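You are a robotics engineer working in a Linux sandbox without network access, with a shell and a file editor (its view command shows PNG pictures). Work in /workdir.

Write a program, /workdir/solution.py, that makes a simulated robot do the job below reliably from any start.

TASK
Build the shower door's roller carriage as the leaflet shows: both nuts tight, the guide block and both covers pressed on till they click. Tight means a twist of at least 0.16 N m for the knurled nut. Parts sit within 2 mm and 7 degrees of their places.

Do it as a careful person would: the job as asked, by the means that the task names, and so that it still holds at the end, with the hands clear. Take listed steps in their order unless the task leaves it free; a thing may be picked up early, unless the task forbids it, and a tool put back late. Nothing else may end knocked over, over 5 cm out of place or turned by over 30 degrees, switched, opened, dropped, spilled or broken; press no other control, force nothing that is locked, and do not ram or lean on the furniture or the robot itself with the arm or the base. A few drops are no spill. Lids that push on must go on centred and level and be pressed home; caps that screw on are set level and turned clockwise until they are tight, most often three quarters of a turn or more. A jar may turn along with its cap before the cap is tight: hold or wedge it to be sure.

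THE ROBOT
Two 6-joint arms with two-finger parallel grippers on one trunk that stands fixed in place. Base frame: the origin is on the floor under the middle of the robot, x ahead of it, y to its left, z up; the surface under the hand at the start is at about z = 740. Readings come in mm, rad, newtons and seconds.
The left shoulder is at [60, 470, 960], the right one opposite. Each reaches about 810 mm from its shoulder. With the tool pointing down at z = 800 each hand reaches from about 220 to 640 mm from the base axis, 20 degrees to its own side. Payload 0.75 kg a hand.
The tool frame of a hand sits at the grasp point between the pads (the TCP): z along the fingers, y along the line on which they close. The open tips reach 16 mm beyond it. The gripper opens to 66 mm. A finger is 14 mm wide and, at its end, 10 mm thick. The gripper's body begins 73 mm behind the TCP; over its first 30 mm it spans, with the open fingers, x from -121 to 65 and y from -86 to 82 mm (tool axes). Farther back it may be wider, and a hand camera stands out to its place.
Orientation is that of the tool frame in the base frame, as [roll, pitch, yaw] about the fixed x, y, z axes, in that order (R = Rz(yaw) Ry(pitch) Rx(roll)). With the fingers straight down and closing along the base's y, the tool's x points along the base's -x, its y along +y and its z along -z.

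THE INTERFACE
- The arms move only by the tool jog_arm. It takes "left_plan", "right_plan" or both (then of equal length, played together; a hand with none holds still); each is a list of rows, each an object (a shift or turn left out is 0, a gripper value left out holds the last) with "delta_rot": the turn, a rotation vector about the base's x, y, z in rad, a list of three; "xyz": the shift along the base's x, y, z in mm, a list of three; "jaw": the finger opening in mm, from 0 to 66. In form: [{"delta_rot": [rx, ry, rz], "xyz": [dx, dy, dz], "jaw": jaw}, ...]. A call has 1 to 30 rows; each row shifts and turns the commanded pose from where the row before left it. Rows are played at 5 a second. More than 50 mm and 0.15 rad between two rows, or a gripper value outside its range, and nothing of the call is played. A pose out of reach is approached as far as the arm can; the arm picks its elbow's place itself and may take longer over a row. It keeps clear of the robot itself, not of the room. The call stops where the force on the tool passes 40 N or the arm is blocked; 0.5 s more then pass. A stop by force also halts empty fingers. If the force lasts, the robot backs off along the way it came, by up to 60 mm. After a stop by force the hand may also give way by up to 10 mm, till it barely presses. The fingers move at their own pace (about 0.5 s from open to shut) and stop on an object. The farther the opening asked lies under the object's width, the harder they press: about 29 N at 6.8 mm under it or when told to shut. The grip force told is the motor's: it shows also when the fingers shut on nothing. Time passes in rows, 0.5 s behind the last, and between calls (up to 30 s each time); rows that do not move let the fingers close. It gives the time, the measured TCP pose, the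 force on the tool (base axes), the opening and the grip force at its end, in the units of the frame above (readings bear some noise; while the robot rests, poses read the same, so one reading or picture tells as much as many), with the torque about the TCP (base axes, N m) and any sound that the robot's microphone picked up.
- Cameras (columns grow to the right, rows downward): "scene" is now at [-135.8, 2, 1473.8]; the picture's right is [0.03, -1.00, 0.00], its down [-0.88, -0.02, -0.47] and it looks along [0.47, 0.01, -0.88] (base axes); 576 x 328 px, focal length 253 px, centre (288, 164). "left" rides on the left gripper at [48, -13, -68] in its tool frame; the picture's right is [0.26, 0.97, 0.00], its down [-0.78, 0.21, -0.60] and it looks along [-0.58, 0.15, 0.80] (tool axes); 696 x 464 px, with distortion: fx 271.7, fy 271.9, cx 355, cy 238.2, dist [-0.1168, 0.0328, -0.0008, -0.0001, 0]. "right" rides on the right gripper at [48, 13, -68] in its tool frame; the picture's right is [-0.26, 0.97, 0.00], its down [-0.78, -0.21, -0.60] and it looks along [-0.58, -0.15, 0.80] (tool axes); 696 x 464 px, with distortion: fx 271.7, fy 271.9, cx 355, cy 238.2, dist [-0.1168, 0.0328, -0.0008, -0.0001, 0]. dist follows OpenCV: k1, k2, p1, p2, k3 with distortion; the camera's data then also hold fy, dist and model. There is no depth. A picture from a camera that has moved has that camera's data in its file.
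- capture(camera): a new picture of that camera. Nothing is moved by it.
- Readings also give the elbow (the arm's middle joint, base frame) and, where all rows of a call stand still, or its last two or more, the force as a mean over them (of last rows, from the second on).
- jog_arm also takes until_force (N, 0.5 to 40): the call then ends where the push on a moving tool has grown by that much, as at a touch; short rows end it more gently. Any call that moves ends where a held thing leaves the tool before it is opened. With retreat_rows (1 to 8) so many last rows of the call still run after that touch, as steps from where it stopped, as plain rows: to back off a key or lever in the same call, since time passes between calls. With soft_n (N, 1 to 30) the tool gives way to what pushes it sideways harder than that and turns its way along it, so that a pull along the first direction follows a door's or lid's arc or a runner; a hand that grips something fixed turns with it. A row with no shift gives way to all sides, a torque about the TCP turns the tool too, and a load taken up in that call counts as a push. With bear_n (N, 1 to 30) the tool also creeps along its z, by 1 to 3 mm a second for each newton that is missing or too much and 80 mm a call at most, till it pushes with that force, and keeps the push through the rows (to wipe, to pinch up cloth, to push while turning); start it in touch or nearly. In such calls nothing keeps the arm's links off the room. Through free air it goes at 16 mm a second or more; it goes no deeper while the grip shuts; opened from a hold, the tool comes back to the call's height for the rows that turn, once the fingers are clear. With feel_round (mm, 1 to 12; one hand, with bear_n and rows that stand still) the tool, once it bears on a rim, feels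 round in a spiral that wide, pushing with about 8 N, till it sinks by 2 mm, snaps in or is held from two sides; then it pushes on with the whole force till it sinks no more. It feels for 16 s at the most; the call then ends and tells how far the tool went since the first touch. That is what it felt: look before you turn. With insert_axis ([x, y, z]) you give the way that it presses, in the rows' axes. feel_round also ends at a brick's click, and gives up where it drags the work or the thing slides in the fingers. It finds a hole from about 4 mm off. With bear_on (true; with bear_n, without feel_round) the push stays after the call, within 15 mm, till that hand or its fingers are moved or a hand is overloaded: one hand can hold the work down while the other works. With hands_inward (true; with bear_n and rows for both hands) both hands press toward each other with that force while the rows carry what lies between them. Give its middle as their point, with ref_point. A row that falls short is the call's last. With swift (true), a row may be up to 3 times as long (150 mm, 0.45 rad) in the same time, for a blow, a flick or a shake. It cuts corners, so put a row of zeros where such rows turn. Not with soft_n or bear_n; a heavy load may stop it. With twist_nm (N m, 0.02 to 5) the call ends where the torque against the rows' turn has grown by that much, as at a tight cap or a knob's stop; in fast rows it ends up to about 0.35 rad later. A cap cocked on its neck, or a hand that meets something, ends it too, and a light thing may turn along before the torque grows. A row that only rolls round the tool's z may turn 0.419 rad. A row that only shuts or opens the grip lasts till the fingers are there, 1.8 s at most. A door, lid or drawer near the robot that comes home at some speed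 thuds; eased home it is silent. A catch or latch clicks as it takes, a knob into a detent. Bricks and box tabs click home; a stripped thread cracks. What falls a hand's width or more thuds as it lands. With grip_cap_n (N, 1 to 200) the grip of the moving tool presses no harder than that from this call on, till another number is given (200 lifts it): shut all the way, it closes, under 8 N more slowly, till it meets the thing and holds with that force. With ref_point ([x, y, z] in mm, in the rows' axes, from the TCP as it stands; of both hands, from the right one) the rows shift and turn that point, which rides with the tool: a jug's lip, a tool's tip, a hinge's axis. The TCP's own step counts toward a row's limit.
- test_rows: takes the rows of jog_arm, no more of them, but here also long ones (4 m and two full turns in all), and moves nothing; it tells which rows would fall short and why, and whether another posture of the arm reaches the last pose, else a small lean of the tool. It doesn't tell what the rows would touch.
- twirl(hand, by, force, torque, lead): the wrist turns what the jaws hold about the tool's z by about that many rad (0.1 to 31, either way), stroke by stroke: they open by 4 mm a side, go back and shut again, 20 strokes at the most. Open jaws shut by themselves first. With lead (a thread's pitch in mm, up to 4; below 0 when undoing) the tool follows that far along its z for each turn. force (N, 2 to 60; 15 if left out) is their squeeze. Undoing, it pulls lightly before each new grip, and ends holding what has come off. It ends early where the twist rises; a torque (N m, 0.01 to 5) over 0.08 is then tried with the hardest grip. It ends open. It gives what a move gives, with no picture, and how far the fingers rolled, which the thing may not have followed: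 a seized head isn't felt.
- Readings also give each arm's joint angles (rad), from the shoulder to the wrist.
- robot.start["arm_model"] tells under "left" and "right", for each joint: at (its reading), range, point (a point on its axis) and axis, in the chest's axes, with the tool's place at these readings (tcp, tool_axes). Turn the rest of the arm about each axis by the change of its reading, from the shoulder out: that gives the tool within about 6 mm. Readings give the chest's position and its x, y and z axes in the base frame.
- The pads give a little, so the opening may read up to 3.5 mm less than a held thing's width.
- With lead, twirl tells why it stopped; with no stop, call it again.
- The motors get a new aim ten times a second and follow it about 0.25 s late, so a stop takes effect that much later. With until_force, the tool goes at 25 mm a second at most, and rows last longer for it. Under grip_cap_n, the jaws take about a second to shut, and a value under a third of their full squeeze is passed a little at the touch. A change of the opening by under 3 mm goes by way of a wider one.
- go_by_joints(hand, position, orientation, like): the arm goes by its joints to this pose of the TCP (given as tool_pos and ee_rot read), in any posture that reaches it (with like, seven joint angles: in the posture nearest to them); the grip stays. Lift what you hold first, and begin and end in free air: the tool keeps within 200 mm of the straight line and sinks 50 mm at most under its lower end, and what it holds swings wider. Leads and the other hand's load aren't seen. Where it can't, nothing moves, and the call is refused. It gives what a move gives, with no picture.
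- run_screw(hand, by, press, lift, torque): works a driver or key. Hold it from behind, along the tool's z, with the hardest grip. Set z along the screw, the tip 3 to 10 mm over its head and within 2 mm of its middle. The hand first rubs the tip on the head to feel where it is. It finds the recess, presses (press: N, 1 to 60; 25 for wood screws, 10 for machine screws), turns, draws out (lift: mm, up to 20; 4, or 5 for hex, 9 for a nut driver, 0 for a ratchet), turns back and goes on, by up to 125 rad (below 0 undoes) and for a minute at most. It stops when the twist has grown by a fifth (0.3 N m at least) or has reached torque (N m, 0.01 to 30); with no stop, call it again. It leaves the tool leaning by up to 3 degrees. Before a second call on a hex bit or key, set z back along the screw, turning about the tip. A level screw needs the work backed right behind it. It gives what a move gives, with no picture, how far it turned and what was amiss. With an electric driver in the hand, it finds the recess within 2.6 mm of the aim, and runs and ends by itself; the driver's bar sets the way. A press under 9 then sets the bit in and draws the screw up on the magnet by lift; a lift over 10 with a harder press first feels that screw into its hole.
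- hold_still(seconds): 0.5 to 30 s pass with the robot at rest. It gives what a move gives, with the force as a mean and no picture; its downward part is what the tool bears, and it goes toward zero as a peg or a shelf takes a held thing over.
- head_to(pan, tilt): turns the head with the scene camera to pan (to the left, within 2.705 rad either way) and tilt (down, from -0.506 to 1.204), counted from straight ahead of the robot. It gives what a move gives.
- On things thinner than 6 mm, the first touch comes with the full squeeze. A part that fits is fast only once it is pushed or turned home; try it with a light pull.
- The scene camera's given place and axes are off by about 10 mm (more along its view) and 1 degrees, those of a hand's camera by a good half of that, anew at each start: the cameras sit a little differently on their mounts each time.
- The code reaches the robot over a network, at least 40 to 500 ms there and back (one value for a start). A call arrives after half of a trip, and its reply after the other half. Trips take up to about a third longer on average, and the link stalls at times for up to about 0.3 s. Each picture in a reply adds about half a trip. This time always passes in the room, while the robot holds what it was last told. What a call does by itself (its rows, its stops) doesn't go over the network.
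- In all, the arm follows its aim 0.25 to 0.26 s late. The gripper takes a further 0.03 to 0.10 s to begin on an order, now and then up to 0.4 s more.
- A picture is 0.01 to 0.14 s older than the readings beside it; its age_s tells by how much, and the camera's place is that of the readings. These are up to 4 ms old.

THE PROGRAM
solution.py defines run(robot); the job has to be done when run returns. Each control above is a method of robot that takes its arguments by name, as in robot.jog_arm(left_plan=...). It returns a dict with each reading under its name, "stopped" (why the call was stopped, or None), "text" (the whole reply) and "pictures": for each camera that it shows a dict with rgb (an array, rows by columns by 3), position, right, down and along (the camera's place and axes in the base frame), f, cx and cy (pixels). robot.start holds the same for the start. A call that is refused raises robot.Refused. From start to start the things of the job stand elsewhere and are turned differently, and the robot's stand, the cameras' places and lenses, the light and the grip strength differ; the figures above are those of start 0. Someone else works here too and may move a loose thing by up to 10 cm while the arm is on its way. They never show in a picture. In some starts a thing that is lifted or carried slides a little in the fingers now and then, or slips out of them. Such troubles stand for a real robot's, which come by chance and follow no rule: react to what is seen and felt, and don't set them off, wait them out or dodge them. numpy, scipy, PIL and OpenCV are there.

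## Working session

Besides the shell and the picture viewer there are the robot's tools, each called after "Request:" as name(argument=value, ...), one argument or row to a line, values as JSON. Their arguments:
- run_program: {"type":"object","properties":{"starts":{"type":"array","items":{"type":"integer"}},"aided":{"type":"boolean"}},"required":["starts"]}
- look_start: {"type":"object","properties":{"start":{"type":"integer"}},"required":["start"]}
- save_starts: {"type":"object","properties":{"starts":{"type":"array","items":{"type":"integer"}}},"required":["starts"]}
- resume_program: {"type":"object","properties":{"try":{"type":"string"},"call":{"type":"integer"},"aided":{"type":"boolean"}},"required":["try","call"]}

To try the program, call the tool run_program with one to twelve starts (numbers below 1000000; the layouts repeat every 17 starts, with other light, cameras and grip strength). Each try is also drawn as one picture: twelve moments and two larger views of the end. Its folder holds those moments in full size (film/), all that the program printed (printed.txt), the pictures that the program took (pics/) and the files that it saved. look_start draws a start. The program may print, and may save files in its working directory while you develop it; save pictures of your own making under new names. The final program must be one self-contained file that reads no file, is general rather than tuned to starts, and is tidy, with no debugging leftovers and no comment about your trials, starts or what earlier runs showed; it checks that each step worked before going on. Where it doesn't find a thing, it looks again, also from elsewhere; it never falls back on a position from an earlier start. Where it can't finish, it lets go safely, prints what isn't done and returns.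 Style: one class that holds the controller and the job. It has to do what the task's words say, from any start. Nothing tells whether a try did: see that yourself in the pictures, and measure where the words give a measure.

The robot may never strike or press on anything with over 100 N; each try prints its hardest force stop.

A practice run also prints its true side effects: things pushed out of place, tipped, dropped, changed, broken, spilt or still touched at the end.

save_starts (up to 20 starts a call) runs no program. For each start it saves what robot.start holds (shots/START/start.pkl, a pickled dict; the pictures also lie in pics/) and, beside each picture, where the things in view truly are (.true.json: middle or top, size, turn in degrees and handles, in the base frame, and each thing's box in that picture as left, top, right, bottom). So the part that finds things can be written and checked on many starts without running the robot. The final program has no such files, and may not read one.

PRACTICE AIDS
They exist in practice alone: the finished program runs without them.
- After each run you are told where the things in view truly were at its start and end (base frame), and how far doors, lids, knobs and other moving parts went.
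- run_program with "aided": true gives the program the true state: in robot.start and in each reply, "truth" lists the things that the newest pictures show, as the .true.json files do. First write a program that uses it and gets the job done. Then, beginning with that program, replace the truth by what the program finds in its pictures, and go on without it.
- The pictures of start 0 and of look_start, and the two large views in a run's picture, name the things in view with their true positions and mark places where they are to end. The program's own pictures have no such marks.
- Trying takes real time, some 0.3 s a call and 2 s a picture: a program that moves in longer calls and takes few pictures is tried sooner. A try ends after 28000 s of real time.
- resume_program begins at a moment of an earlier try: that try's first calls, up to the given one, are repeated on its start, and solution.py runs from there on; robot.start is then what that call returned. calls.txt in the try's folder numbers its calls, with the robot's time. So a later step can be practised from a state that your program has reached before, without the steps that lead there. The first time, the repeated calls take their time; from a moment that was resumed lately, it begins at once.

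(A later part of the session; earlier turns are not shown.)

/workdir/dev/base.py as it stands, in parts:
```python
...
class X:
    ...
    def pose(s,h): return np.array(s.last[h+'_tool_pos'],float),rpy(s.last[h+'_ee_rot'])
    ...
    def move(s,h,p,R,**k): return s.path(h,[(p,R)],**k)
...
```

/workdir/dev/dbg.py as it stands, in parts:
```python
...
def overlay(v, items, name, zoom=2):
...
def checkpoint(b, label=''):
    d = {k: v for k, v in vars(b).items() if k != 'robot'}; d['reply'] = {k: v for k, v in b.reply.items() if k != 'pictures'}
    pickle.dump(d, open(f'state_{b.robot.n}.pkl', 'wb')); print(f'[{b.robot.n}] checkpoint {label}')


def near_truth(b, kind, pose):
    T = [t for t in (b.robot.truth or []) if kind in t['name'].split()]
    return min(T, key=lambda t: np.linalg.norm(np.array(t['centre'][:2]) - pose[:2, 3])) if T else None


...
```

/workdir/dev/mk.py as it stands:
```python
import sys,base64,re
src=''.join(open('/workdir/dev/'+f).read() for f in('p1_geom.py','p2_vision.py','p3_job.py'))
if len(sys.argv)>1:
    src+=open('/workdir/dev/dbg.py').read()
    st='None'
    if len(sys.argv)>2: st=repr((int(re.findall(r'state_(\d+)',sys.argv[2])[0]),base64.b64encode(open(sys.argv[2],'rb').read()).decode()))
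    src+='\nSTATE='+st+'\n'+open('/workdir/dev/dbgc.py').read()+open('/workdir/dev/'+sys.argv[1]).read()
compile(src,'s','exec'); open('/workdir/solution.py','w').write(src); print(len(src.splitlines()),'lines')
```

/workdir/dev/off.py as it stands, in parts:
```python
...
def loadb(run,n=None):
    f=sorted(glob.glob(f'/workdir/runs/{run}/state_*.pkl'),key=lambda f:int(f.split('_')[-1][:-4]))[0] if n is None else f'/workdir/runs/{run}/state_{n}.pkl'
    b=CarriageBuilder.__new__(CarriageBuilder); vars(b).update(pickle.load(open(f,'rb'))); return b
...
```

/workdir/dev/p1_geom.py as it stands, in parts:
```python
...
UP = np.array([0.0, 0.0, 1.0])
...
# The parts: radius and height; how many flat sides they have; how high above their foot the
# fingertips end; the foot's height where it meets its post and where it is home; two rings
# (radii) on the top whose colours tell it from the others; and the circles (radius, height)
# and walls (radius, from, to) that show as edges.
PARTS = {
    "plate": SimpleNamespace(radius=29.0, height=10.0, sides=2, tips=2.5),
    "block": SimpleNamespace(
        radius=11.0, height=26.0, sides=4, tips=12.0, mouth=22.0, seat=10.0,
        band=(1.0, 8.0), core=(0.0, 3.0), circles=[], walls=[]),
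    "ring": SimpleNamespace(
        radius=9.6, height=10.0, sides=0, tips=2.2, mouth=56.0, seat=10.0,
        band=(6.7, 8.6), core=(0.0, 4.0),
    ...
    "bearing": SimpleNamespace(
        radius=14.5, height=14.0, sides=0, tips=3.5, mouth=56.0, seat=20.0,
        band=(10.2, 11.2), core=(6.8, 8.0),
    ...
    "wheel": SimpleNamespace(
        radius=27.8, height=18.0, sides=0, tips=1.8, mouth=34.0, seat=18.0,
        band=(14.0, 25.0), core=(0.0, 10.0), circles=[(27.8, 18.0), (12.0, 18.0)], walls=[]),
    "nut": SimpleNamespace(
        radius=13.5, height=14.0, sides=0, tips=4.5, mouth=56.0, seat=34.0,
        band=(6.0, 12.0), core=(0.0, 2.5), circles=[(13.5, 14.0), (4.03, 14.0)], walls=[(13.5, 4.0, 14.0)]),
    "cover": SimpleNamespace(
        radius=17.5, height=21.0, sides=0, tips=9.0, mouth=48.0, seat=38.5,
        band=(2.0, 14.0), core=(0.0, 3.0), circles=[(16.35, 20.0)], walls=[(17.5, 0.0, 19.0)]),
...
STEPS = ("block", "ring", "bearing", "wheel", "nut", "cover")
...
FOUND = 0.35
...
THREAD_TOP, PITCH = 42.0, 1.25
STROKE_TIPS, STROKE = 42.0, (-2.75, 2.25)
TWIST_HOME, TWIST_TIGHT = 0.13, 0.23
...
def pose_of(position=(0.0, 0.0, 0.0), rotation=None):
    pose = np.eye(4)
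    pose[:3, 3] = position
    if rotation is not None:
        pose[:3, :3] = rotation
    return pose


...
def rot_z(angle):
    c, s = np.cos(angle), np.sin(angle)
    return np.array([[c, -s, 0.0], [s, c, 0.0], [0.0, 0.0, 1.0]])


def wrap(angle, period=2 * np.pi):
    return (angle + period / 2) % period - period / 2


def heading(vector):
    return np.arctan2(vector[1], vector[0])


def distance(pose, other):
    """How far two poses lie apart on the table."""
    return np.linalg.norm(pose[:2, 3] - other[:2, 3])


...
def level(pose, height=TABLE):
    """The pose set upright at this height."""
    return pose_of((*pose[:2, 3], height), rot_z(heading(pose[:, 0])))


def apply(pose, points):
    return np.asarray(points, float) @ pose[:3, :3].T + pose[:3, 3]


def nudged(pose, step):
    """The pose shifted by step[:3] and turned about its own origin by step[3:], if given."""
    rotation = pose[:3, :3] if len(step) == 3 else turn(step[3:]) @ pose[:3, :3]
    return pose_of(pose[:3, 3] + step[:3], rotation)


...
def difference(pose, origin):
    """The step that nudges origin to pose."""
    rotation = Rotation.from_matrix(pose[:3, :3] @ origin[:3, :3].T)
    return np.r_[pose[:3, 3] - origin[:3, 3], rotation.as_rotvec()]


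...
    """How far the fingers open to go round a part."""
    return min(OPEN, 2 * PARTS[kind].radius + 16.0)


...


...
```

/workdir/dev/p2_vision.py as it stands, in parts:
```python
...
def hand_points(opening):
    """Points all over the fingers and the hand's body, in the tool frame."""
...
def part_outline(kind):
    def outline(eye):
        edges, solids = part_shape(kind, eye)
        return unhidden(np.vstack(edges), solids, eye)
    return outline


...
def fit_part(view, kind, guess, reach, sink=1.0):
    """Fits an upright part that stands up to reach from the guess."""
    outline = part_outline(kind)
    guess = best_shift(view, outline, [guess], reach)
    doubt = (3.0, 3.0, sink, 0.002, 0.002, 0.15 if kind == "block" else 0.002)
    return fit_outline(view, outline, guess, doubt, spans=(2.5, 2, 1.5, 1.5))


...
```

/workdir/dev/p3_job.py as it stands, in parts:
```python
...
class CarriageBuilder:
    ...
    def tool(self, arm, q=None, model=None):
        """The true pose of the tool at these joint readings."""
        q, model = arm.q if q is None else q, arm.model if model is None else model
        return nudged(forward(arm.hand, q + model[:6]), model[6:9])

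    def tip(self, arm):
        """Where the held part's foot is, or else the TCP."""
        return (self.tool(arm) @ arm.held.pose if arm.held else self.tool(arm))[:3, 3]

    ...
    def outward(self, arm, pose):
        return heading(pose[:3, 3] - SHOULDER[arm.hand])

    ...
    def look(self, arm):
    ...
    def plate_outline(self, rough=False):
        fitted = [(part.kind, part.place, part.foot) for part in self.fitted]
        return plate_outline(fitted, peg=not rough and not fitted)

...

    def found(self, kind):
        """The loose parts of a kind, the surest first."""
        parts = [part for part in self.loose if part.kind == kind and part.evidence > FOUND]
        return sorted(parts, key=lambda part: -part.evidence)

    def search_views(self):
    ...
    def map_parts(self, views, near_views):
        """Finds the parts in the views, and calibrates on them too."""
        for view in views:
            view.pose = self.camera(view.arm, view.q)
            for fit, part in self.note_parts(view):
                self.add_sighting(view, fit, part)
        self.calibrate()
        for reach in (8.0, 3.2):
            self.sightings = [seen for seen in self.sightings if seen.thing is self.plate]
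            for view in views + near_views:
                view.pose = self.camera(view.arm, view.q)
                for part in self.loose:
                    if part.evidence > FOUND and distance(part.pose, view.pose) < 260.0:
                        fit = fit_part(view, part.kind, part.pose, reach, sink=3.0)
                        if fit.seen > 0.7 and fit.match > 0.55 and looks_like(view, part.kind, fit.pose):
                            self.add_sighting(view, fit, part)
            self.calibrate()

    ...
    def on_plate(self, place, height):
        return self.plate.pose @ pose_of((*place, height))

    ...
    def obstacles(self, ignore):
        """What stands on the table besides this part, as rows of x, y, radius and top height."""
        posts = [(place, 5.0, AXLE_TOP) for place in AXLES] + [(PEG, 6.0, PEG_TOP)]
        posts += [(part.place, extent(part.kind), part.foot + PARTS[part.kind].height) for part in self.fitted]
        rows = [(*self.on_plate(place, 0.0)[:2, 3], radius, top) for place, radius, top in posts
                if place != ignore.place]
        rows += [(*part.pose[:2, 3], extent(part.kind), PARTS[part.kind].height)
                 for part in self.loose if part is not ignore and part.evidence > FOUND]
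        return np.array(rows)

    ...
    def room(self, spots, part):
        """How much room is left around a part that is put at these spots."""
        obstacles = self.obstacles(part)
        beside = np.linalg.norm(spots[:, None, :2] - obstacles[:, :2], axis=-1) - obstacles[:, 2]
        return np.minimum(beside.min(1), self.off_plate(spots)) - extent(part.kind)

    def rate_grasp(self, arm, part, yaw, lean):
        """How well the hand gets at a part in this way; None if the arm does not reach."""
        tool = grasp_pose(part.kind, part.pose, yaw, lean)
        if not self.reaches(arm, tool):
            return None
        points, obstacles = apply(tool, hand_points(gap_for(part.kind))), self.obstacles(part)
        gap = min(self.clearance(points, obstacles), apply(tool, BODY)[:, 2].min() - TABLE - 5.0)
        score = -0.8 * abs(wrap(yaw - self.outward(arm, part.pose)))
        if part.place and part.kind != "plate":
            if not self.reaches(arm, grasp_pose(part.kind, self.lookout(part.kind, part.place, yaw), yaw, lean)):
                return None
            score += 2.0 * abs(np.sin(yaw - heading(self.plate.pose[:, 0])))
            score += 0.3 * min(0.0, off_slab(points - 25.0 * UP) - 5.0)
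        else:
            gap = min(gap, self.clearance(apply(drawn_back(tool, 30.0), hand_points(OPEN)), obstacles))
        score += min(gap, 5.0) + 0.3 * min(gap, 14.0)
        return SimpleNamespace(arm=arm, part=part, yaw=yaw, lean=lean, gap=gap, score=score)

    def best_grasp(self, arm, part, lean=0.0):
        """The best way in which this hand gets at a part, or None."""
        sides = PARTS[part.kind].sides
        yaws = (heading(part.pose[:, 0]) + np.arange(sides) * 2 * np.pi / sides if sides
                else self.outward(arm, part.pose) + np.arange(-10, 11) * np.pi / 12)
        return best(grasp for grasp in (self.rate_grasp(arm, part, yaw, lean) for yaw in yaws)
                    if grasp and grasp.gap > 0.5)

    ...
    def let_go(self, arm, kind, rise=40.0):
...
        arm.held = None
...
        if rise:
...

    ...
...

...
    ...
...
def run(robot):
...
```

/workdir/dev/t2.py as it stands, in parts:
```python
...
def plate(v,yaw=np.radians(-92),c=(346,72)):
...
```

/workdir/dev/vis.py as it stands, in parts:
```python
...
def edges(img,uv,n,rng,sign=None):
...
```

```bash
                    plans.append(SimpleNamespace(grasp=grasp, put=put, score=grasp.score + put.score - 12.0 * abs(lean)))
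        return best(plans)

    def plan_step(self, kind):
        """Which part of a kind to take next and where to put it: on the plate, or else nearer to it."""
        places = self.open_places(kind)
        parts = self.found(kind)[:len(places)]
        plans, takers = [], []
        for place in places:
            there = SimpleNamespace(kind=kind, place=place, pose=self.on_plate(place, PARTS[kind].seat))
            puts = [put for put in (self.best_grasp(arm, there) for arm in self.arms) if put]
            takers += [put.arm for put in puts]
            for put in puts:
                plans += [SimpleNamespace(grasp=grasp, put=put, score=grasp.score + put.score - 8.0 * len(puts))
                          for grasp in (self.best_grasp(put.arm, part) for part in parts) if grasp]
        if takers and not plans:
            plans = [self.plan_relay(part, takers) for part in parts]
        if best(plans) is None:
            raise Unfinished(f"no hand can bring a {kind} to its place")
        return best(plans)

    # ------------------------------------------------------------ picking up and putting down

    def holds(self, arm):
        return arm.held is not None and -5.0 < arm.opening - 2 * PARTS[arm.held.kind].radius < 2.5

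    def shut_on(self, arm, part, tool):
        """Brings the open fingers to this pose around a part and shuts them; tells whether they hold it."""
        self.settle(arm, tool[:3, 3], 1.5, min(PARTS[part.kind].tips, 2.5))
        self.set_jaw(arm, 2 * PARTS[part.kind].radius - 10.0)
        part.grip = np.linalg.inv(self.tool(arm)) @ part.pose
        arm.held = SimpleNamespace(kind=part.kind, pose=between_pads(part.kind, part.grip))
        return self.holds(arm)

    def take(self, grasp):
        """Goes to a part, measures it from close by and grips it; tells whether the hand holds it."""
        arm, part, shape = grasp.arm, grasp.part, PARTS[grasp.part.kind]

        def tool_at(height):
            if shape.sides:
                grasp.yaw += wrap(heading(part.pose[:, 0]) - grasp.yaw, 2 * np.pi / shape.sides)
            return drawn_back(grasp_pose(part.kind, part.pose, grasp.yaw, grasp.lean), height)

        above = shape.height - shape.tips
        clear = AXLE_TOP + TABLE - part.pose[2, 3] + 12.0 if part.place else above + 24.0
        self.travel(arm, tool_at(clear), CRUISE, OPEN)
        view = self.look(arm)
        if not self.spot_part(view, part, 8.8):
            part.evidence, self.last_seen = 0.0, part.pose
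            return False
        self.note_parts(view)
        checked = self.rate_grasp(arm, part, grasp.yaw, grasp.lean)
        if checked and checked.gap < -1.0:
            return False
        self.follow(arm, [tool_at(above + 6.0)], gap_for(part.kind), pace=12.0)
        self.settle(arm, tool_at(above + 6.0)[:3, 3], 2.5, 5.0)
        self.follow(arm, [tool_at(0.5)], pace=6.0)
        if self.spot_part(self.look(arm), part, 3.2) and self.shut_on(arm, part, tool_at(0.0)):
            return True
        self.let_go(arm, part.kind)
        return False

    def let_go(self, arm, kind, rise=40.0):
        """Stops pushing, opens the fingers and lifts them clear."""
        arm.held = None
        self.play(arm, [arm.q + arm.sag], rest=1)
        self.set_jaw(arm, gap_for(kind))
        if rise:
            self.follow(arm, [self.within_reach(arm, drawn_back(self.tool(arm), rise))], pace=12.0)

    def carrying(self, arm, pose, yaw):
        """The tool's pose, turned to about this yaw, that puts the held part at this pose."""
        grip, sides = np.linalg.inv(arm.held.pose), PARTS[arm.held.kind].sides
        spin = yaw + np.pi / 2 - heading((pose @ grip)[:, 1])
        if sides:
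            spin -= wrap(spin, 2 * np.pi / sides)
        return pose @ pose_of(rotation=rot_z(spin)) @ grip

    def carry(self, arm, pose, yaw):
        """Carries the held part to this pose, just high enough to clear what lies between.

        Tells whether the hand still holds it.
        """
        way = np.linspace(self.tip(arm), pose[:3, 3], 40)
        height = AXLE_TOP + 4.0 if self.off_plate(way).min() < 50.0 else PARTS["block"].height
        hang = self.tool(arm)[2, 3] - way[0, 2]
        self.travel(arm, self.carrying(arm, pose, yaw), TABLE + height + 12.0 + hang)
        return self.holds(arm)

    def pick(self, grasp):
        """Takes a loose part and lifts it; tells whether the hand holds it."""
        if not self.take(grasp):
            return False
        arm = grasp.arm
        self.loose = [part for part in self.loose if part is not grasp.part]
        self.follow(arm, [self.within_reach(arm, drawn_back(self.tool(arm), 30.0))], pace=12.0)
        return self.holds(arm)

    def put_down(self, put):
        """Sets the held part down on the table, unless the spot turns out to be taken."""
        arm, part = put.arm, put.part
        if not self.carry(arm, raised(part.pose, 40.0), put.yaw):
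            return
        self.note_parts(self.look(arm))
        if self.room(part.pose[None, :3, 3], part)[0] < 8.0:
            return
        self.follow(arm, [self.carrying(arm, raised(part.pose, 6.0), put.yaw)], pace=12.0)
        self.follow(arm, [self.carrying(arm, raised(part.pose, -2.5), put.yaw)], pace=4.0, free=False)
        if self.holds(arm):
            part.pose, part.evidence = level(self.tool(arm) @ arm.held.pose), 1.0
            self.loose.append(part)
            self.let_go(arm, part.kind)

    def empty_hand(self, arm, lean=0.0):
        """Sets down what the hand still holds, or notes where it lost it."""
        for _ in range(3):
            if self.holds(arm):
                part = SimpleNamespace(kind=arm.held.kind, place=None, pose=level(pose_of(self.tip(arm))))
                put = self.plan_put_down(arm, part, lean, self.arms)
                if put:
                    self.put_down(put)
        if arm.held:
            self.last_seen = level(pose_of(self.tip(arm)))
            self.let_go(arm, arm.held.kind)

    # ------------------------------------------------------------ moving the plate

    def overreach(self, plate):
        """By how much the farthest post on a plate at this pose is too far from the nearer arm."""
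        posts = apply(plate, [(*place, 0.0) for place in AXLES + (PEG,)])[:, :2]
        out = [np.linalg.norm(posts - SHOULDER[hand][:2], axis=1) for hand in HANDS]
        return np.min(out, axis=0).max() - (REACH - 9.0)

    def plan_slide(self):
        """The least move of the plate over free table that brings it within reach, or None."""
        parts = [part for part in self.loose if part.evidence > FOUND]
        middles = np.array([part.pose[:3, 3] for part in parts]).reshape(-1, 3)
        radii = np.array([extent(part.kind) for part in parts])
        steps = np.arange(-100.0, 101.0, 5.0)
        moves = grid(steps, steps, [0.0], [0.0], [0.0], np.arange(-3, 4) * 0.08).reshape(-1, 6)
        for move in sorted(moves, key=lambda move: np.linalg.norm(move * (1, 1, 0, 0, 0, 120))):
            goal = nudged(self.plate.pose, move)
            if self.overreach(goal) < -12.0 and all(
                    np.all(self.off_plate(middles, nudged(self.plate.pose, share * move)) - radii > 18.0 * share)
                    for share in (1.0, 0.67, 0.33)):
                return goal
        return None

    def bring_plate_near(self):
        """Slides the plate a little if a post on it is beyond the reach of both arms."""
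        for _ in range(3):
            if self.overreach(self.plate.pose) < 0.0:
                return
            goal, grasps = self.plan_slide(), []
            for place in ((x, 0.0) for x in (-72.0, -26.0, 0.0, 26.0, 72.0)):
                part = SimpleNamespace(kind="plate", place=place, pose=self.on_plate(place, 0.0))
                for arm, lean in product(self.arms, LEANS[:6]):
                    grasps.append(self.best_grasp(arm, part, lean))
                    if grasps[-1]:
                        grasps[-1].score -= 8.0 * lean + 0.03 * abs(place[0])
            grasp = best(grasps)
            if goal is None or grasp is None:
                return
            if self.take(grasp):
                self.drag(grasp.arm, goal @ np.linalg.inv(self.plate.pose))
            if self.spot_plate(self.view_of(grasp.arm, self.plate.pose, 0.0, 0.0, 200.0)) is None:
                self.recover_plate(grasp.arm)

    def drag(self, arm, move):
        """Moves the gripped plate over the table by this much and lets it go."""
        start = self.tool(arm)
        step = difference(raised(move @ start, 1.0), start)
        count = int(np.linalg.norm(step[:3]) / 8.0) + 1
        for share in np.minimum(np.arange(1, count + 4) / count, 1.0):
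            miss = self.joints(arm, nudged(start, share * step)) - arm.q
            command = self.commanded(arm)
            if self.play(arm, [command + miss * part for part in (0.33, 0.67, 1.0)], rest=2):
                break
        moved = self.tool(arm) @ np.linalg.inv(start)
        self.plate.pose = level(moved @ self.plate.pose)
        self.let_go(arm, "plate", AXLE_TOP + 14.0)

    # ------------------------------------------------------------ fitting

    def lookout(self, kind, place, yaw):
        """Where a held part leaves its place on the plate in the camera's view."""
        ahead = rot_z(yaw)[:, 0] * (14.0 + 0.9 * PARTS[kind].radius)
        return nudged(self.on_plate(place, AXLE_TOP + 22.0), ahead)

    def find_place(self, arm, place, yaw):
        """Looks past the held part at the plate; gives the pose of the place under it, or None."""
        if not self.carry(arm, self.lookout(arm.held.kind, place, yaw), yaw):
            return None
        known = self.plate.pose
        seen = self.spot_plate(self.look(arm))
        if seen is None:
            self.recover_plate(arm)
            return None
        target = seen @ pose_of((*place, 0.0))
        return level(target, target[2, 3]) if distance(known, seen) < 15.0 else None

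    def wiggle(self, arm):
        angle = 0.06 if PARTS[arm.held.kind].sides else 0.25
        self.roll(arm, [angle, -angle, 0.0], 0.14)

    def enter(self, arm, mouth, pecks):
        """Pecks at the top of a post until the held part slips onto it; tells whether it did.

        Each miss makes the spots around it less likely, and the next peck goes to the likeliest.
        """
        steps = np.arange(-5.0, 5.01, 0.25)
        spots = grid(steps, steps, [0.0])[:, :, 0]
        odds = (1 + ((spots @ self.tool(arm)[:3, :2] / (1.2, 0.9)) ** 2).sum(-1) / 4) ** -3.0
        for _ in range(pecks):
            aim = mouth + spots[np.unravel_index(cv2.GaussianBlur(odds, (0, 0), 3.0).argmax(), odds.shape)]
            for _ in range(3):
                off = self.tip(arm) - aim
                if off[2] > 2.0 and np.hypot(*off[:2]) < 0.9:
                    break
                self.ease(arm, [np.r_[self.tip(arm)[:2], aim[2] + 3.5], aim + 4.0 * UP])
            self.ease(arm, [aim + 3.0 * UP, aim + UP, aim - 0.5 * UP], force=4.0)
            off = self.tip(arm) - mouth
            if off[2] > -4.0 and self.holds(arm):
                self.wiggle(arm)
            if self.tip(arm)[2] < mouth[2] - 4.0 or self.clicked or not self.holds(arm):
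                return self.holds(arm)
            away = np.linalg.norm(spots[..., :2] - off[:2], axis=-1)
            odds *= 1.0 - 0.85 / (1.0 + np.exp((away - 1.2) / 0.3))
        return False

    def lower(self, arm, target, yaw, foot):
        """Slides the held part down its post to about this height; tells whether it got there."""
        stalls = 0
        while self.holds(arm) and stalls < 5:
            height = self.tip(arm)[2] - target[2, 3]
            if height < foot + 4.0:
                return True
            self.press(arm, self.carrying(arm, raised(target, max(height - 9.0, foot)), yaw), 2.0 + stalls)
            if self.tip(arm)[2] - target[2, 3] > height - 2.0 and self.holds(arm):
                stalls += 1
                self.wiggle(arm)
        return False

    def push_home(self, arm, target, yaw):
        """Pushes the held part onto its seat, harder and harder if it has to click."""
        kind = arm.held.kind
        seated = self.carrying(arm, raised(target, PARTS[kind].seat), yaw)
        for force in (4.0, 6.0, 8.0, 10.0, 13.0) if kind in SNAPPING else (2.0, 4.0):
            self.press(arm, seated, force)
            height = self.tip(arm)[2] - target[2, 3]
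            if self.clicked if kind in SNAPPING else height < PARTS[kind].seat + 1.0:
                return True
            if not self.holds(arm):
                return False
            self.wiggle(arm)
        return self.clicked if kind in SNAPPING else height < PARTS[kind].seat + 3.0

    def tighten(self, arm):
        """Turns the nut on in small steps; tells whether it resists as a tight one does."""
        twists = []
        for _ in range(6):
            self.roll(arm, [0.1], 0.05)
            twists.append(arm.twist)
            if len(twists) == 3 and np.mean(twists) < 0.7 * TWIST_HOME:
                break
        return np.mean(twists) > TWIST_HOME and max(twists) > TWIST_TIGHT

    def stroke(self, arm, nut):
        """Turns the held nut as far as the wrist goes while pressing the plate to the table.

        Tells whether it came tight. Near its seat the twist is read at short intervals.
        """
        self.press(arm, self.tool(arm), 1.5)
        while arm.q[5] < STROKE[1] - 0.1 and self.holds(arm):
            free_run = (nut.foot - PARTS["nut"].seat - 1.6) * 2 * np.pi / PITCH
            angle = min(STROKE[1] - arm.q[5], 2.6, max(free_run, 0.45))
            self.roll(arm, [angle], 0.3 if angle > 0.5 else 0.12)
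            nut.foot = max(nut.foot - angle * PITCH / (2 * np.pi), PARTS["nut"].seat)
            if arm.twist > TWIST_HOME and self.tighten(arm):
                return True
        return False

    def screw(self, arm, nut):
        """Runs the held nut down its thread, stroke by stroke; tells whether it came tight."""
        for _ in range(14):
            if self.stroke(arm, nut):
                nut.foot = PARTS["nut"].seat
                return True
            self.let_go(arm, "nut", rise=0.0)
            self.roll(arm, np.linspace(0.0, STROKE[0] - self.commanded(arm)[5], 4)[1:], 0.4)
            if self.spot_plate(self.look(arm)) is None:
                return False
            nut.pose = self.on_plate(nut.place, nut.foot)
            yaw = heading(self.tool(arm)[:, 1]) - np.pi / 2
            tool = grasp_pose("nut", self.on_plate(nut.place, STROKE_TIPS - PARTS["nut"].tips), yaw, 0.0)
            if not self.shut_on(arm, nut, tool):
                return False
        return False

    def finish(self, arm, part, target, yaw):
        """Brings a held part that is on its post home, lets it go and checks it."""
        kind, shape = part.kind, PARTS[part.kind]
        if kind == "nut":
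            self.lower(arm, target, yaw, part.foot)
            home = self.holds(arm) and self.screw(arm, part)
        else:
            home = self.lower(arm, target, yaw, shape.seat + 2.0 * (kind in SNAPPING))
            home = self.holds(arm) and self.push_home(arm, target, yaw)
        self.let_go(arm, kind, TABLE + AXLE_TOP + 50.0 - self.tool(arm)[2, 3])
        self.inspect(arm, part, home)

    def inspect(self, arm, part, home):
        """Looks whether a part is on its post and at which height."""
        view = self.look(arm)
        self.spot_plate(view)
        part.home = home

    def install(self, put):
        """Fits the held part at its place on the plate."""
        arm, kind, place = put.arm, put.part.kind, put.part.place
        for _ in range(3):
            target = self.find_place(arm, place, put.yaw)
            if target is None:
                return
            self.clicked = False
            heights = AXLE_TOP + 12.0, PARTS[kind].mouth + 6.0
            self.follow(arm, [self.carrying(arm, raised(target, height), put.yaw) for height in heights], pace=10.0)
            if not self.holds(arm):
                return
            self.look(arm)
            if self.enter(arm, target[:3, 3] + PARTS[kind].mouth * UP, 12):
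                foot = THREAD_TOP if kind == "nut" else PARTS[kind].seat
                self.fitted.append(SimpleNamespace(kind=kind, place=place, foot=foot, home=False))
                self.finish(arm, self.fitted[-1], target, put.yaw)
                return
            if not self.holds(arm):
                return

    # ------------------------------------------------------------ the job

    def advance(self, kind):
        """Makes one move towards having the parts of this kind fitted."""
        self.bring_plate_near()
        if any(not part.home for part in self.fitted):
            raise Unfinished(f"a {kind} did not go home")
        self.search_parts(kind, len(self.open_places(kind)))
        plan = self.plan_step(kind)
        if self.pick(plan.grasp):
            (self.install if plan.put.part.place else self.put_down)(plan.put)
        self.empty_hand(plan.grasp.arm, plan.grasp.lean)

    def build(self):
        self.survey()
        for kind in STEPS:
            for _ in range(14):
                if self.open_places(kind):
                    self.advance(kind)
            if self.open_places(kind):
                raise Unfinished(f"a {kind} could not be fitted")

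    def run(self):
        try:
            self.build()
        except (Unfinished, self.robot.Refused) as trouble:
            left = [f"{len(self.open_places(kind))} x {kind}" for kind in STEPS if self.open_places(kind)]
            print(f"Stopped: {trouble}. Not fitted: {', '.join(left)}.")
        else:
            print("The carriage is built.")
        for arm in self.arms:
            self.empty_hand(arm)
            self.park(arm)


def run(robot):
    CarriageBuilder(robot).run()
EOF
python3 - <<'EOF'
s=open('/workdir/dev/p1_geom.py').read()
s=s.replace('from types import SimpleNamespace','from itertools import islice, product\nfrom types import SimpleNamespace').replace('from scipy.optimize import least_squares\n','')
s=s.replace('''def camera_pose(picture):''','''def gap_for(kind):
    """How far the fingers open to go round a part."""
    return min(OPEN, 2 * PARTS[kind].radius + 16.0)


def grasp_pose(kind, pose, yaw, lean):
    """The tool's pose when it holds a part that stands at this pose."""
    axes = pointing_down(yaw, lean)
    tips = PARTS[kind].tips + 5.0 * abs(np.sin(lean))
    return pose_of(pose[:3, 3] + tips * UP - axes @ (PAD_MIDDLE, 0.0, TIP), axes)


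def between_pads(kind, pose):
    """A part's pose in the tool frame once the pads have centred it and squared it up."""
    up = pose[:3, 2] * (1, 0, 1) / np.hypot(pose[0, 2], pose[2, 2])
    axes = np.column_stack([np.cross((0.0, 1.0, 0.0), up), (0.0, 1.0, 0.0), up])
    return pose_of(pose[:3, 3] * (1, 0, 1), axes)


def off_slab(points):
    """The least gap between these points and the slab."""
    return np.max([points[:, 0] - SLAB_FRONT, SLAB_LOW - points[:, 2], points[:, 2] - SLAB_TOP], axis=0).min()


def best(options):
    """The option with the highest score, or None."""
    return max(filter(None, options), key=lambda option: option.score, default=None)


def camera_pose(picture):''').replace('def between_pads(kind, pose)','def between_pads(pose)')
open('/workdir/dev/p1_geom.py','w').write(s)
s=open('/workdir/dev/p3_job.py').read()
s=s.replace('''        part.grip = np.linalg.inv(self.tool(arm)) @ part.pose
        arm.held = SimpleNamespace(kind=part.kind, pose=between_pads(part.kind, part.grip))''','''        arm.held = SimpleNamespace(kind=part.kind, pose=between_pads(np.linalg.inv(self.tool(arm)) @ part.pose))''')
s=s.replace('''        best = max(fits, key=lambda fit: fit.seen * fit.match, default=None)
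        if best is None:''','''        fit = max(fits, key=lambda fit: fit.seen * fit.match, default=None)
        if fit is None:''').replace('pose=level(best.pose), votes','pose=level(fit.pose), votes')
open('/workdir/dev/p3_job.py','w').write(s)
s=open('/workdir/dev/p2_vision.py').read()
s=s.replace('''def hand_points(opening):''','''@lru_cache
def hand_points(opening):''').replace('''    best = np.argmax(slope * (1 - 0.4 * (steps / span) ** 2), axis=1)
    inner = np.clip(best, 1, len(steps) - 2)
    a, b, c = (slope[np.arange(len(best)), inner + k] for k in (-1, 0, 1))''','''    peak = np.argmax(slope * (1 - 0.4 * (steps / span) ** 2), axis=1)
    inner = np.clip(peak, 1, len(steps) - 2)
    a, b, c = (slope[np.arange(len(peak)), inner + k] for k in (-1, 0, 1))''').replace('np.where(best == inner','np.where(peak == inner').replace('''    best = np.argmax(scores, axis=0)
''','''    chosen = np.argmax(scores, axis=0)
''').replace('yaws[best[index]]','yaws[chosen[index]]')
open('/workdir/dev/p2_vision.py','w').write(s)
s=open('/workdir/dev/p1_geom.py').read()
s=s.replace('from itertools import','from functools import lru_cache\nfrom itertools import')
open('/workdir/dev/p1_geom.py','w').write(s)
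EOF
```

```text
(no output)
```

```bash
cd /workdir/dev; python3 - <<'EOF'
s=open('p1_geom.py').read()
for k,w in (('mouth=22.0, seat=10.0,',0.05),('mouth=56.0, seat=10.0,',0.25),('mouth=56.0, seat=20.0,',0.25),('mouth=34.0, seat=18.0,',0.25),('mouth=56.0, seat=34.0,',0.25),('mouth=48.0, seat=38.5,',0.0)):
    assert k in s; s=s.replace(k,k+f' wiggle={w},')
s=s.replace('''where it is home; two rings
# (radii) on the top whose colours tell it from the others; and the circles (radius, height)
# and walls (radius, from, to) that show as edges.''','''where it is home; how far it
# may be turned to and fro there; two rings (radii) on the top whose colours tell it from the
# others; and the circles (radius, height) and walls (radius, from, to) that show as edges.''').replace('STROKE = 42.0,','STROKE = 41.5,')
open('p1_geom.py','w').write(s)
s=open('p3_job.py').read()
def rep(a,b,n=1):
    global s
    assert s.count(a)==n,(a,s.count(a)); s=s.replace(a,b)
rep('''        angle = 0.06 if PARTS[arm.held.kind].sides else 0.25
        self.roll(arm, [angle, -angle, 0.0], 0.14)''','''        angle = PARTS[arm.held.kind].wiggle
        if angle:
            self.roll(arm, [angle, -angle, 0.0], 0.14)''')
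rep('''    def found(self, kind):
        """The loose parts of a kind, the surest first."""
        parts = [part for part in self.loose if part.kind == kind and part.evidence > FOUND]
        return sorted(parts, key=lambda part: -part.evidence)
''','''    def found(self, kinds=STEPS):
        """The loose parts of these kinds that have been seen well, the surest first."""
        parts = sorted((part for part in self.loose if part.evidence > FOUND), key=lambda part: -part.evidence)
        return [part for i, part in enumerate(parts) if part.kind in kinds
                and all(distance(part.pose, surer.pose) > 18.0 for surer in parts[:i])]
''')
rep('self.found(kind)','self.found([kind])',2)
rep('''                for part in self.loose:
                    if part.evidence > FOUND and distance(part.pose, view.pose) < 260.0:''','''                for part in self.found():
                    if distance(part.pose, view.pose) < 260.0:''')
rep('for part in self.loose if part is not ignore and part.evidence > FOUND]','for part in self.found() if part is not ignore]')
rep('''        parts = [part for part in self.loose if part.evidence > FOUND]
        middles''','''        parts = self.found()
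        middles''')
rep('''    def rate_grasp(self, arm, part, yaw, lean):''','''    def rate_grasp(self, arm, part, yaw, lean, obstacles):''')
rep('''        points, obstacles = apply(tool, hand_points(gap_for(part.kind))), self.obstacles(part)
''','''        points = apply(tool, hand_points(gap_for(part.kind)))
''')
rep('''        return best(grasp for grasp in (self.rate_grasp(arm, part, yaw, lean) for yaw in yaws)
                    if grasp and grasp.gap > 0.5)''','''        obstacles = self.obstacles(part)
        grasps = (self.rate_grasp(arm, part, yaw, lean, obstacles) for yaw in yaws)
        return best(grasp for grasp in grasps if grasp and grasp.gap > 0.5)''')
rep('self.rate_grasp(arm, part, grasp.yaw, grasp.lean)','self.rate_grasp(arm, part, grasp.yaw, grasp.lean, self.obstacles(part))')
rep('''            self.let_go(arm, "nut", rise=0.0)
''','''            drift = self.tip(arm) - self.on_plate(nut.place, 0.0)[:3, 3]
            self.plate.pose = level(nudged(self.plate.pose, drift))
            self.let_go(arm, "nut", rise=0.0)
''')
rep('''            if self.spot_plate(self.look(arm)) is None:
                return False
            nut.pose''','''            self.spot_plate(self.look(arm))
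            nut.pose''')
rep('min(PARTS[part.kind].tips, 2.5))','min(PARTS[part.kind].tips, 2.2))')
open('p3_job.py','w').write(s)
EOF
cat > dbgc.py <<'EOF'
class Dbg(CarriageBuilder):
    def say(s,*a): print(f'[{s.robot.n}]',*a)
    def survey(s):
        if s.plate is None: super().survey(); s.say('survey t',s.reply['clock'],'plate',s.plate.pose[:2,3],'%.1f'%np.degrees(heading(s.plate.pose[:,0])),'votes %.2f'%s.plate.votes,[(p.kind,*p.pose[:2,3].astype(int).tolist(),round(float(p.evidence),1)) for p in s.loose])
    def advance(s,kind):
        checkpoint(s,f'==== {kind} t={s.reply["clock"]}'); super().advance(kind)
    def plan_step(s,kind):
        p=super().plan_step(kind); g,u=p.grasp,p.put
        s.say('plan',kind,g.arm.hand,g.part.pose[:2,3],'yaw %.2f lean %.2f gap %.1f'%(wrap(g.yaw-s.outward(g.arm,g.part.pose)),g.lean,g.gap),'->',u.part.place or u.part.pose[:2,3],'yaw %.2f gap %.1f'%(wrap(u.yaw-s.outward(u.arm,u.part.pose)),u.gap)); return p
    def spot_part(s,view,part,reach):
        old=part.pose; ok=super().spot_part(view,part,reach)
        if part.kind=='plate': return ok
        f=fit_part(view,part.kind,old,reach,.03)
        s.say('spot',part.kind,ok,'m%.2f s%.2f'%(f.match,f.seen),(f.pose-old)[:2,3],'in tool',(np.linalg.inv(s.tool(view.arm,view.q))@part.pose)[:3,3])
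        overlay(view,[(part_outline(part.kind),f.pose,(0,0,255))],f'v{s.robot.n}_spot'); return ok
    def measure_held(s,view):
        free=view.free.copy(); old=view.arm.held.pose; f=super().measure_held(view); h=view.arm.held
        s.say('held',h.kind,'m%.2f'%f.match,h.pose[:3,3],difference(f.pose,old)*[1,1,1,57,57,57],'w',view.arm.opening)
        overlay(SimpleNamespace(**{**vars(view),'free':free}),[(part_outline(h.kind),s.tool(view.arm,view.q)@h.pose,(0,0,255))],f'v{s.robot.n}_held'); return f
    def fit_plate(s,view,guess,rough=False):
        f=super().fit_plate(view,guess,rough); s.fits=getattr(s,'fits',[])[-1:]+[None if f is None else 'm%.2f s%.2f'%(f.match,f.seen)]; return f
    def spot_plate(s,view):
        old=s.plate.pose; p=super().spot_plate(view)
        s.say('plate',s.fits,None if p is None else difference(p,old)*[1,1,1,57,57,57])
        overlay(view,[(s.plate_outline(),old if p is None else p,(0,0,255))],f'v{s.robot.n}_plate'); return p
    def settle(s,arm,point,*a):
        n=s.robot.n; e0=s.tip(arm)-point; super().settle(arm,point,*a)
        if s.robot.n>n: s.say('settle',s.robot.n-n,e0,'->',s.tip(arm)-point)
    def shut_on(s,arm,part,tool):
        ok=super().shut_on(arm,part,tool); s.say('shut',ok,arm.held.pose[:3,3],'w',arm.opening,'g',s.reply[arm.hand+'_grip_force']); return ok
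    def rel(s,kind,place):
        P=[t for t in s.robot.truth or [] if 'plate' in t['name']]; t=near_truth(s,kind,s.on_plate(place,0))
        if not P or not t: return ''
        T=pose_of((*P[0]['centre'][:2],740),rot_z(np.radians(P[0]['yaw'])))
        return 'true %s foot %.0f tilt %s plate %s %s'%(np.array(t['centre'][:2])-apply(T,(*place,0))[:2],t['foot_top_z'][0]-740,t['tilt'],P[0]['centre'][:2],P[0]['yaw'])
    def install(s,put): s.place=put.part.place; super().install(put)
    def ease(s,arm,points,force=0.):
        super().ease(arm,points,force)
        if force: s.say('  peck off',s.tip(arm)-s.mouth,'Fz',s.reply[arm.hand+'_contact_force'][2],s.rel(arm.held.kind,s.place))
    def wiggle(s,arm):
        super().wiggle(arm); s.say('  wiggle off',s.tip(arm)-s.mouth)
    def enter(s,arm,mouth,*a):
        s.mouth=mouth; n=s.robot.n; ok=super().enter(arm,mouth,*a); s.say('enter',arm.held.kind,ok,s.robot.n-n); return ok
    def press(s,arm,tool,force):
        super().press(arm,tool,force); s.say('  press',force,'at',s.tip(arm)-s.mouth+PARTS[arm.held.kind].mouth*UP,'Fz',s.reply[arm.hand+'_contact_force'][2],'w',arm.opening,s.rel(arm.held.kind,s.place))
    def roll(s,arm,angles,pace):
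        super().roll(arm,angles,pace); s.tw=getattr(s,'tw',[])+[arm.twist]*(len(angles)==1)
    def stroke(s,arm,nut):
        s.tw=[]; ok=super().stroke(arm,nut); s.say('stroke',ok,'foot %.1f'%nut.foot,s.tw,s.tip(arm)-s.mouth+56*UP,s.rel('nut',nut.place)); return ok
    def inspect(s,arm,part,home):
        super().inspect(arm,part,home); s.say('INSPECT',part.kind,home,'->',part.home,s.rel(part.kind,part.place))
    def drag(s,arm,move):
        a=s.plate.pose; super().drag(arm,move); s.say('drag want',difference(move@a,a),'got',difference(s.plate.pose,a))
    def note_parts(s,view):
        n=len(s.loose); r=super().note_parts(view)
        if s.front is not None and len(s.loose)>n: s.say('new parts',[(p.kind,p.pose[:2,3],round(float(p.evidence),2)) for p in s.loose[n:]])
        return r
EOF
cat > full.py <<'EOF'
def main(b):
    b.run()
EOF
python3 mk.py full.py
cat > /tmp/t.py <<'EOF'
exec(open('/workdir/dev/off.py').read())
for run,n in(('009_start0',53),('009_start10',53)):
    b=loadb(run,n); b.front=270
    for p in b.loose: p.place=None
    print('over',b.overreach(b.plate.pose))
    for k in STEPS:
        t=time.time(); p=b.plan_step(k); g,u=p.grasp,p.put
        print(k,g.arm.hand,g.part.pose[:2,3],'yaw %.2f lean %.2f gap %.1f'%(wrap(g.yaw-b.outward(g.arm,g.part.pose)),g.lean,g.gap),'->',u.part.place or u.part.pose[:2,3],'yaw %.2f gap %.1f'%(wrap(u.yaw-b.outward(u.arm,u.part.pose)),u.gap),'%.1fs'%(time.time()-t))
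    b.plate.pose=pose_of((414,7,740),rot_z(np.radians(-167))); t=time.time(); g=b.plan_slide(); print(b.overreach(b.plate.pose),None if g is None else difference(g,b.plate.pose),time.time()-t)
EOF
export OMP_NUM_THREADS=1; python3 /tmp/t.py
```

```text
1712 lines
over -106.26066976111025
block right [ 351.3  -397.77] yaw 0.54 lean 0.00 gap 66.0 -> (0.0, -16.9) yaw 0.32 gap 6.0 0.0s
ring right [ 483.86 -227.87] yaw 0.00 lean 0.00 gap 33.4 -> (52.0, 0.0) yaw 0.00 gap 7.2 0.1s
bearing right [ 500.08 -130.6 ] yaw 0.00 lean 0.00 gap 18.7 -> (52.0, 0.0) yaw 0.00 gap 18.1 0.1s
wheel right [ 373.11 -246.8 ] yaw 0.00 lean 0.00 gap 37.7 -> (52.0, 0.0) yaw 0.00 gap 14.2 0.1s
nut right [ 442.34 -337.19] yaw 0.00 lean 0.00 gap 30.9 -> (52.0, 0.0) yaw 0.00 gap 20.5 0.1s
cover left [474.43 134.29] yaw 0.00 lean 0.00 gap 13.5 -> [366. -24.] yaw 0.00 gap 21.0 1.9s
18.159686168890175 None 0.9292752742767334
over -102.03189313829972
block right [ 279.25 -129.08] yaw -0.50 lean 0.00 gap 29.6 -> (0.0, -16.9) yaw -1.28 gap 14.0 0.0s
ring right [381.89 -75.01] yaw 0.00 lean 0.00 gap 14.1 -> (52.0, 0.0) yaw -0.79 gap 7.1 0.2s
bearing left [379.48 269.86] yaw 0.00 lean 0.00 gap 31.4 -> (-52.0, 0.0) yaw 0.52 gap 15.3 0.2s
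wheel left [381.4  128.05] yaw 0.00 lean 0.00 gap 35.0 -> (-52.0, 0.0) yaw 1.31 gap 14.7 0.2s
nut left [393.02  15.89] yaw 0.00 lean 0.00 gap 23.0 -> (-52.0, 0.0) yaw 0.52 gap 18.3 0.2s
cover right [ 465.71 -213.52] yaw 0.00 lean 0.00 gap 36.0 -> (52.0, 0.0) yaw -0.79 gap 24.5 0.1s
18.159686168890175 None 0.8958039283752441
```

```bash
cd /workdir; ls dev; wc -l dev/*.py solution.py; ls runs | tail -30
```

```text
ba.pkl
ba.py
base.py
dbg.py
dbgc.py
e1.py
e10.py
e2.py
e3.py
e4.py
e5.py
e6.py
e7.py
e8.py
e9.py
finger.pkl
fitfinger.py
fitfinger2.py
fitplate.py
full.py
kfit.py
kin.py
mk.py
mkviews.py
off.py
p1_geom.py
p1_old.txt
p2_vision.py
p3_job.py
p3_old.txt
pnp.pkl
pnp.py
t1.py
t10.py
t11.py
t12.py
t13.py
t2.py
t3.py
t4.py
t5.py
t6.py
t7.py
t8.py
t9.py
views.pkl
vis.py
    35 dev/ba.py
    50 dev/base.py
    53 dev/dbg.py
    57 dev/dbgc.py
     8 dev/e1.py
    20 dev/e10.py
    23 dev/e2.py
    25 dev/e3.py
    17 dev/e4.py
    22 dev/e5.py
    15 dev/e6.py
    22 dev/e7.py
    20 dev/e8.py
    30 dev/e9.py
    65 dev/fitfinger.py
    60 dev/fitfinger2.py
    47 dev/fitplate.py
     2 dev/full.py
    19 dev/kfit.py
    40 dev/kin.py
     8 dev/mk.py
    25 dev/mkviews.py
    59 dev/off.py
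   255 dev/p1_geom.py
   370 dev/p2_vision.py
   973 dev/p3_job.py
    48 dev/pnp.py
    11 dev/t1.py
    16 dev/t10.py
    18 dev/t11.py
    28 dev/t12.py
    17 dev/t13.py
    30 dev/t2.py
    18 dev/t3.py
    13 dev/t4.py
    19 dev/t5.py
    16 dev/t6.py
    10 dev/t7.py
    10 dev/t8.py
     7 dev/t9.py
    60 dev/vis.py
  1712 solution.py
  4353 total
002_start1
003_start1
004_start1
004_start11
005_start1
006_start1
007_start0
007_start1
007_start12
007_start5
008_start1
008_start3
008_start8
009_start0
009_start10
010_start10
011_start10
012_start10
013_start10
014_start0
015_start0
016_start0
017_start0
018_start0
019_start0
020_start0
```

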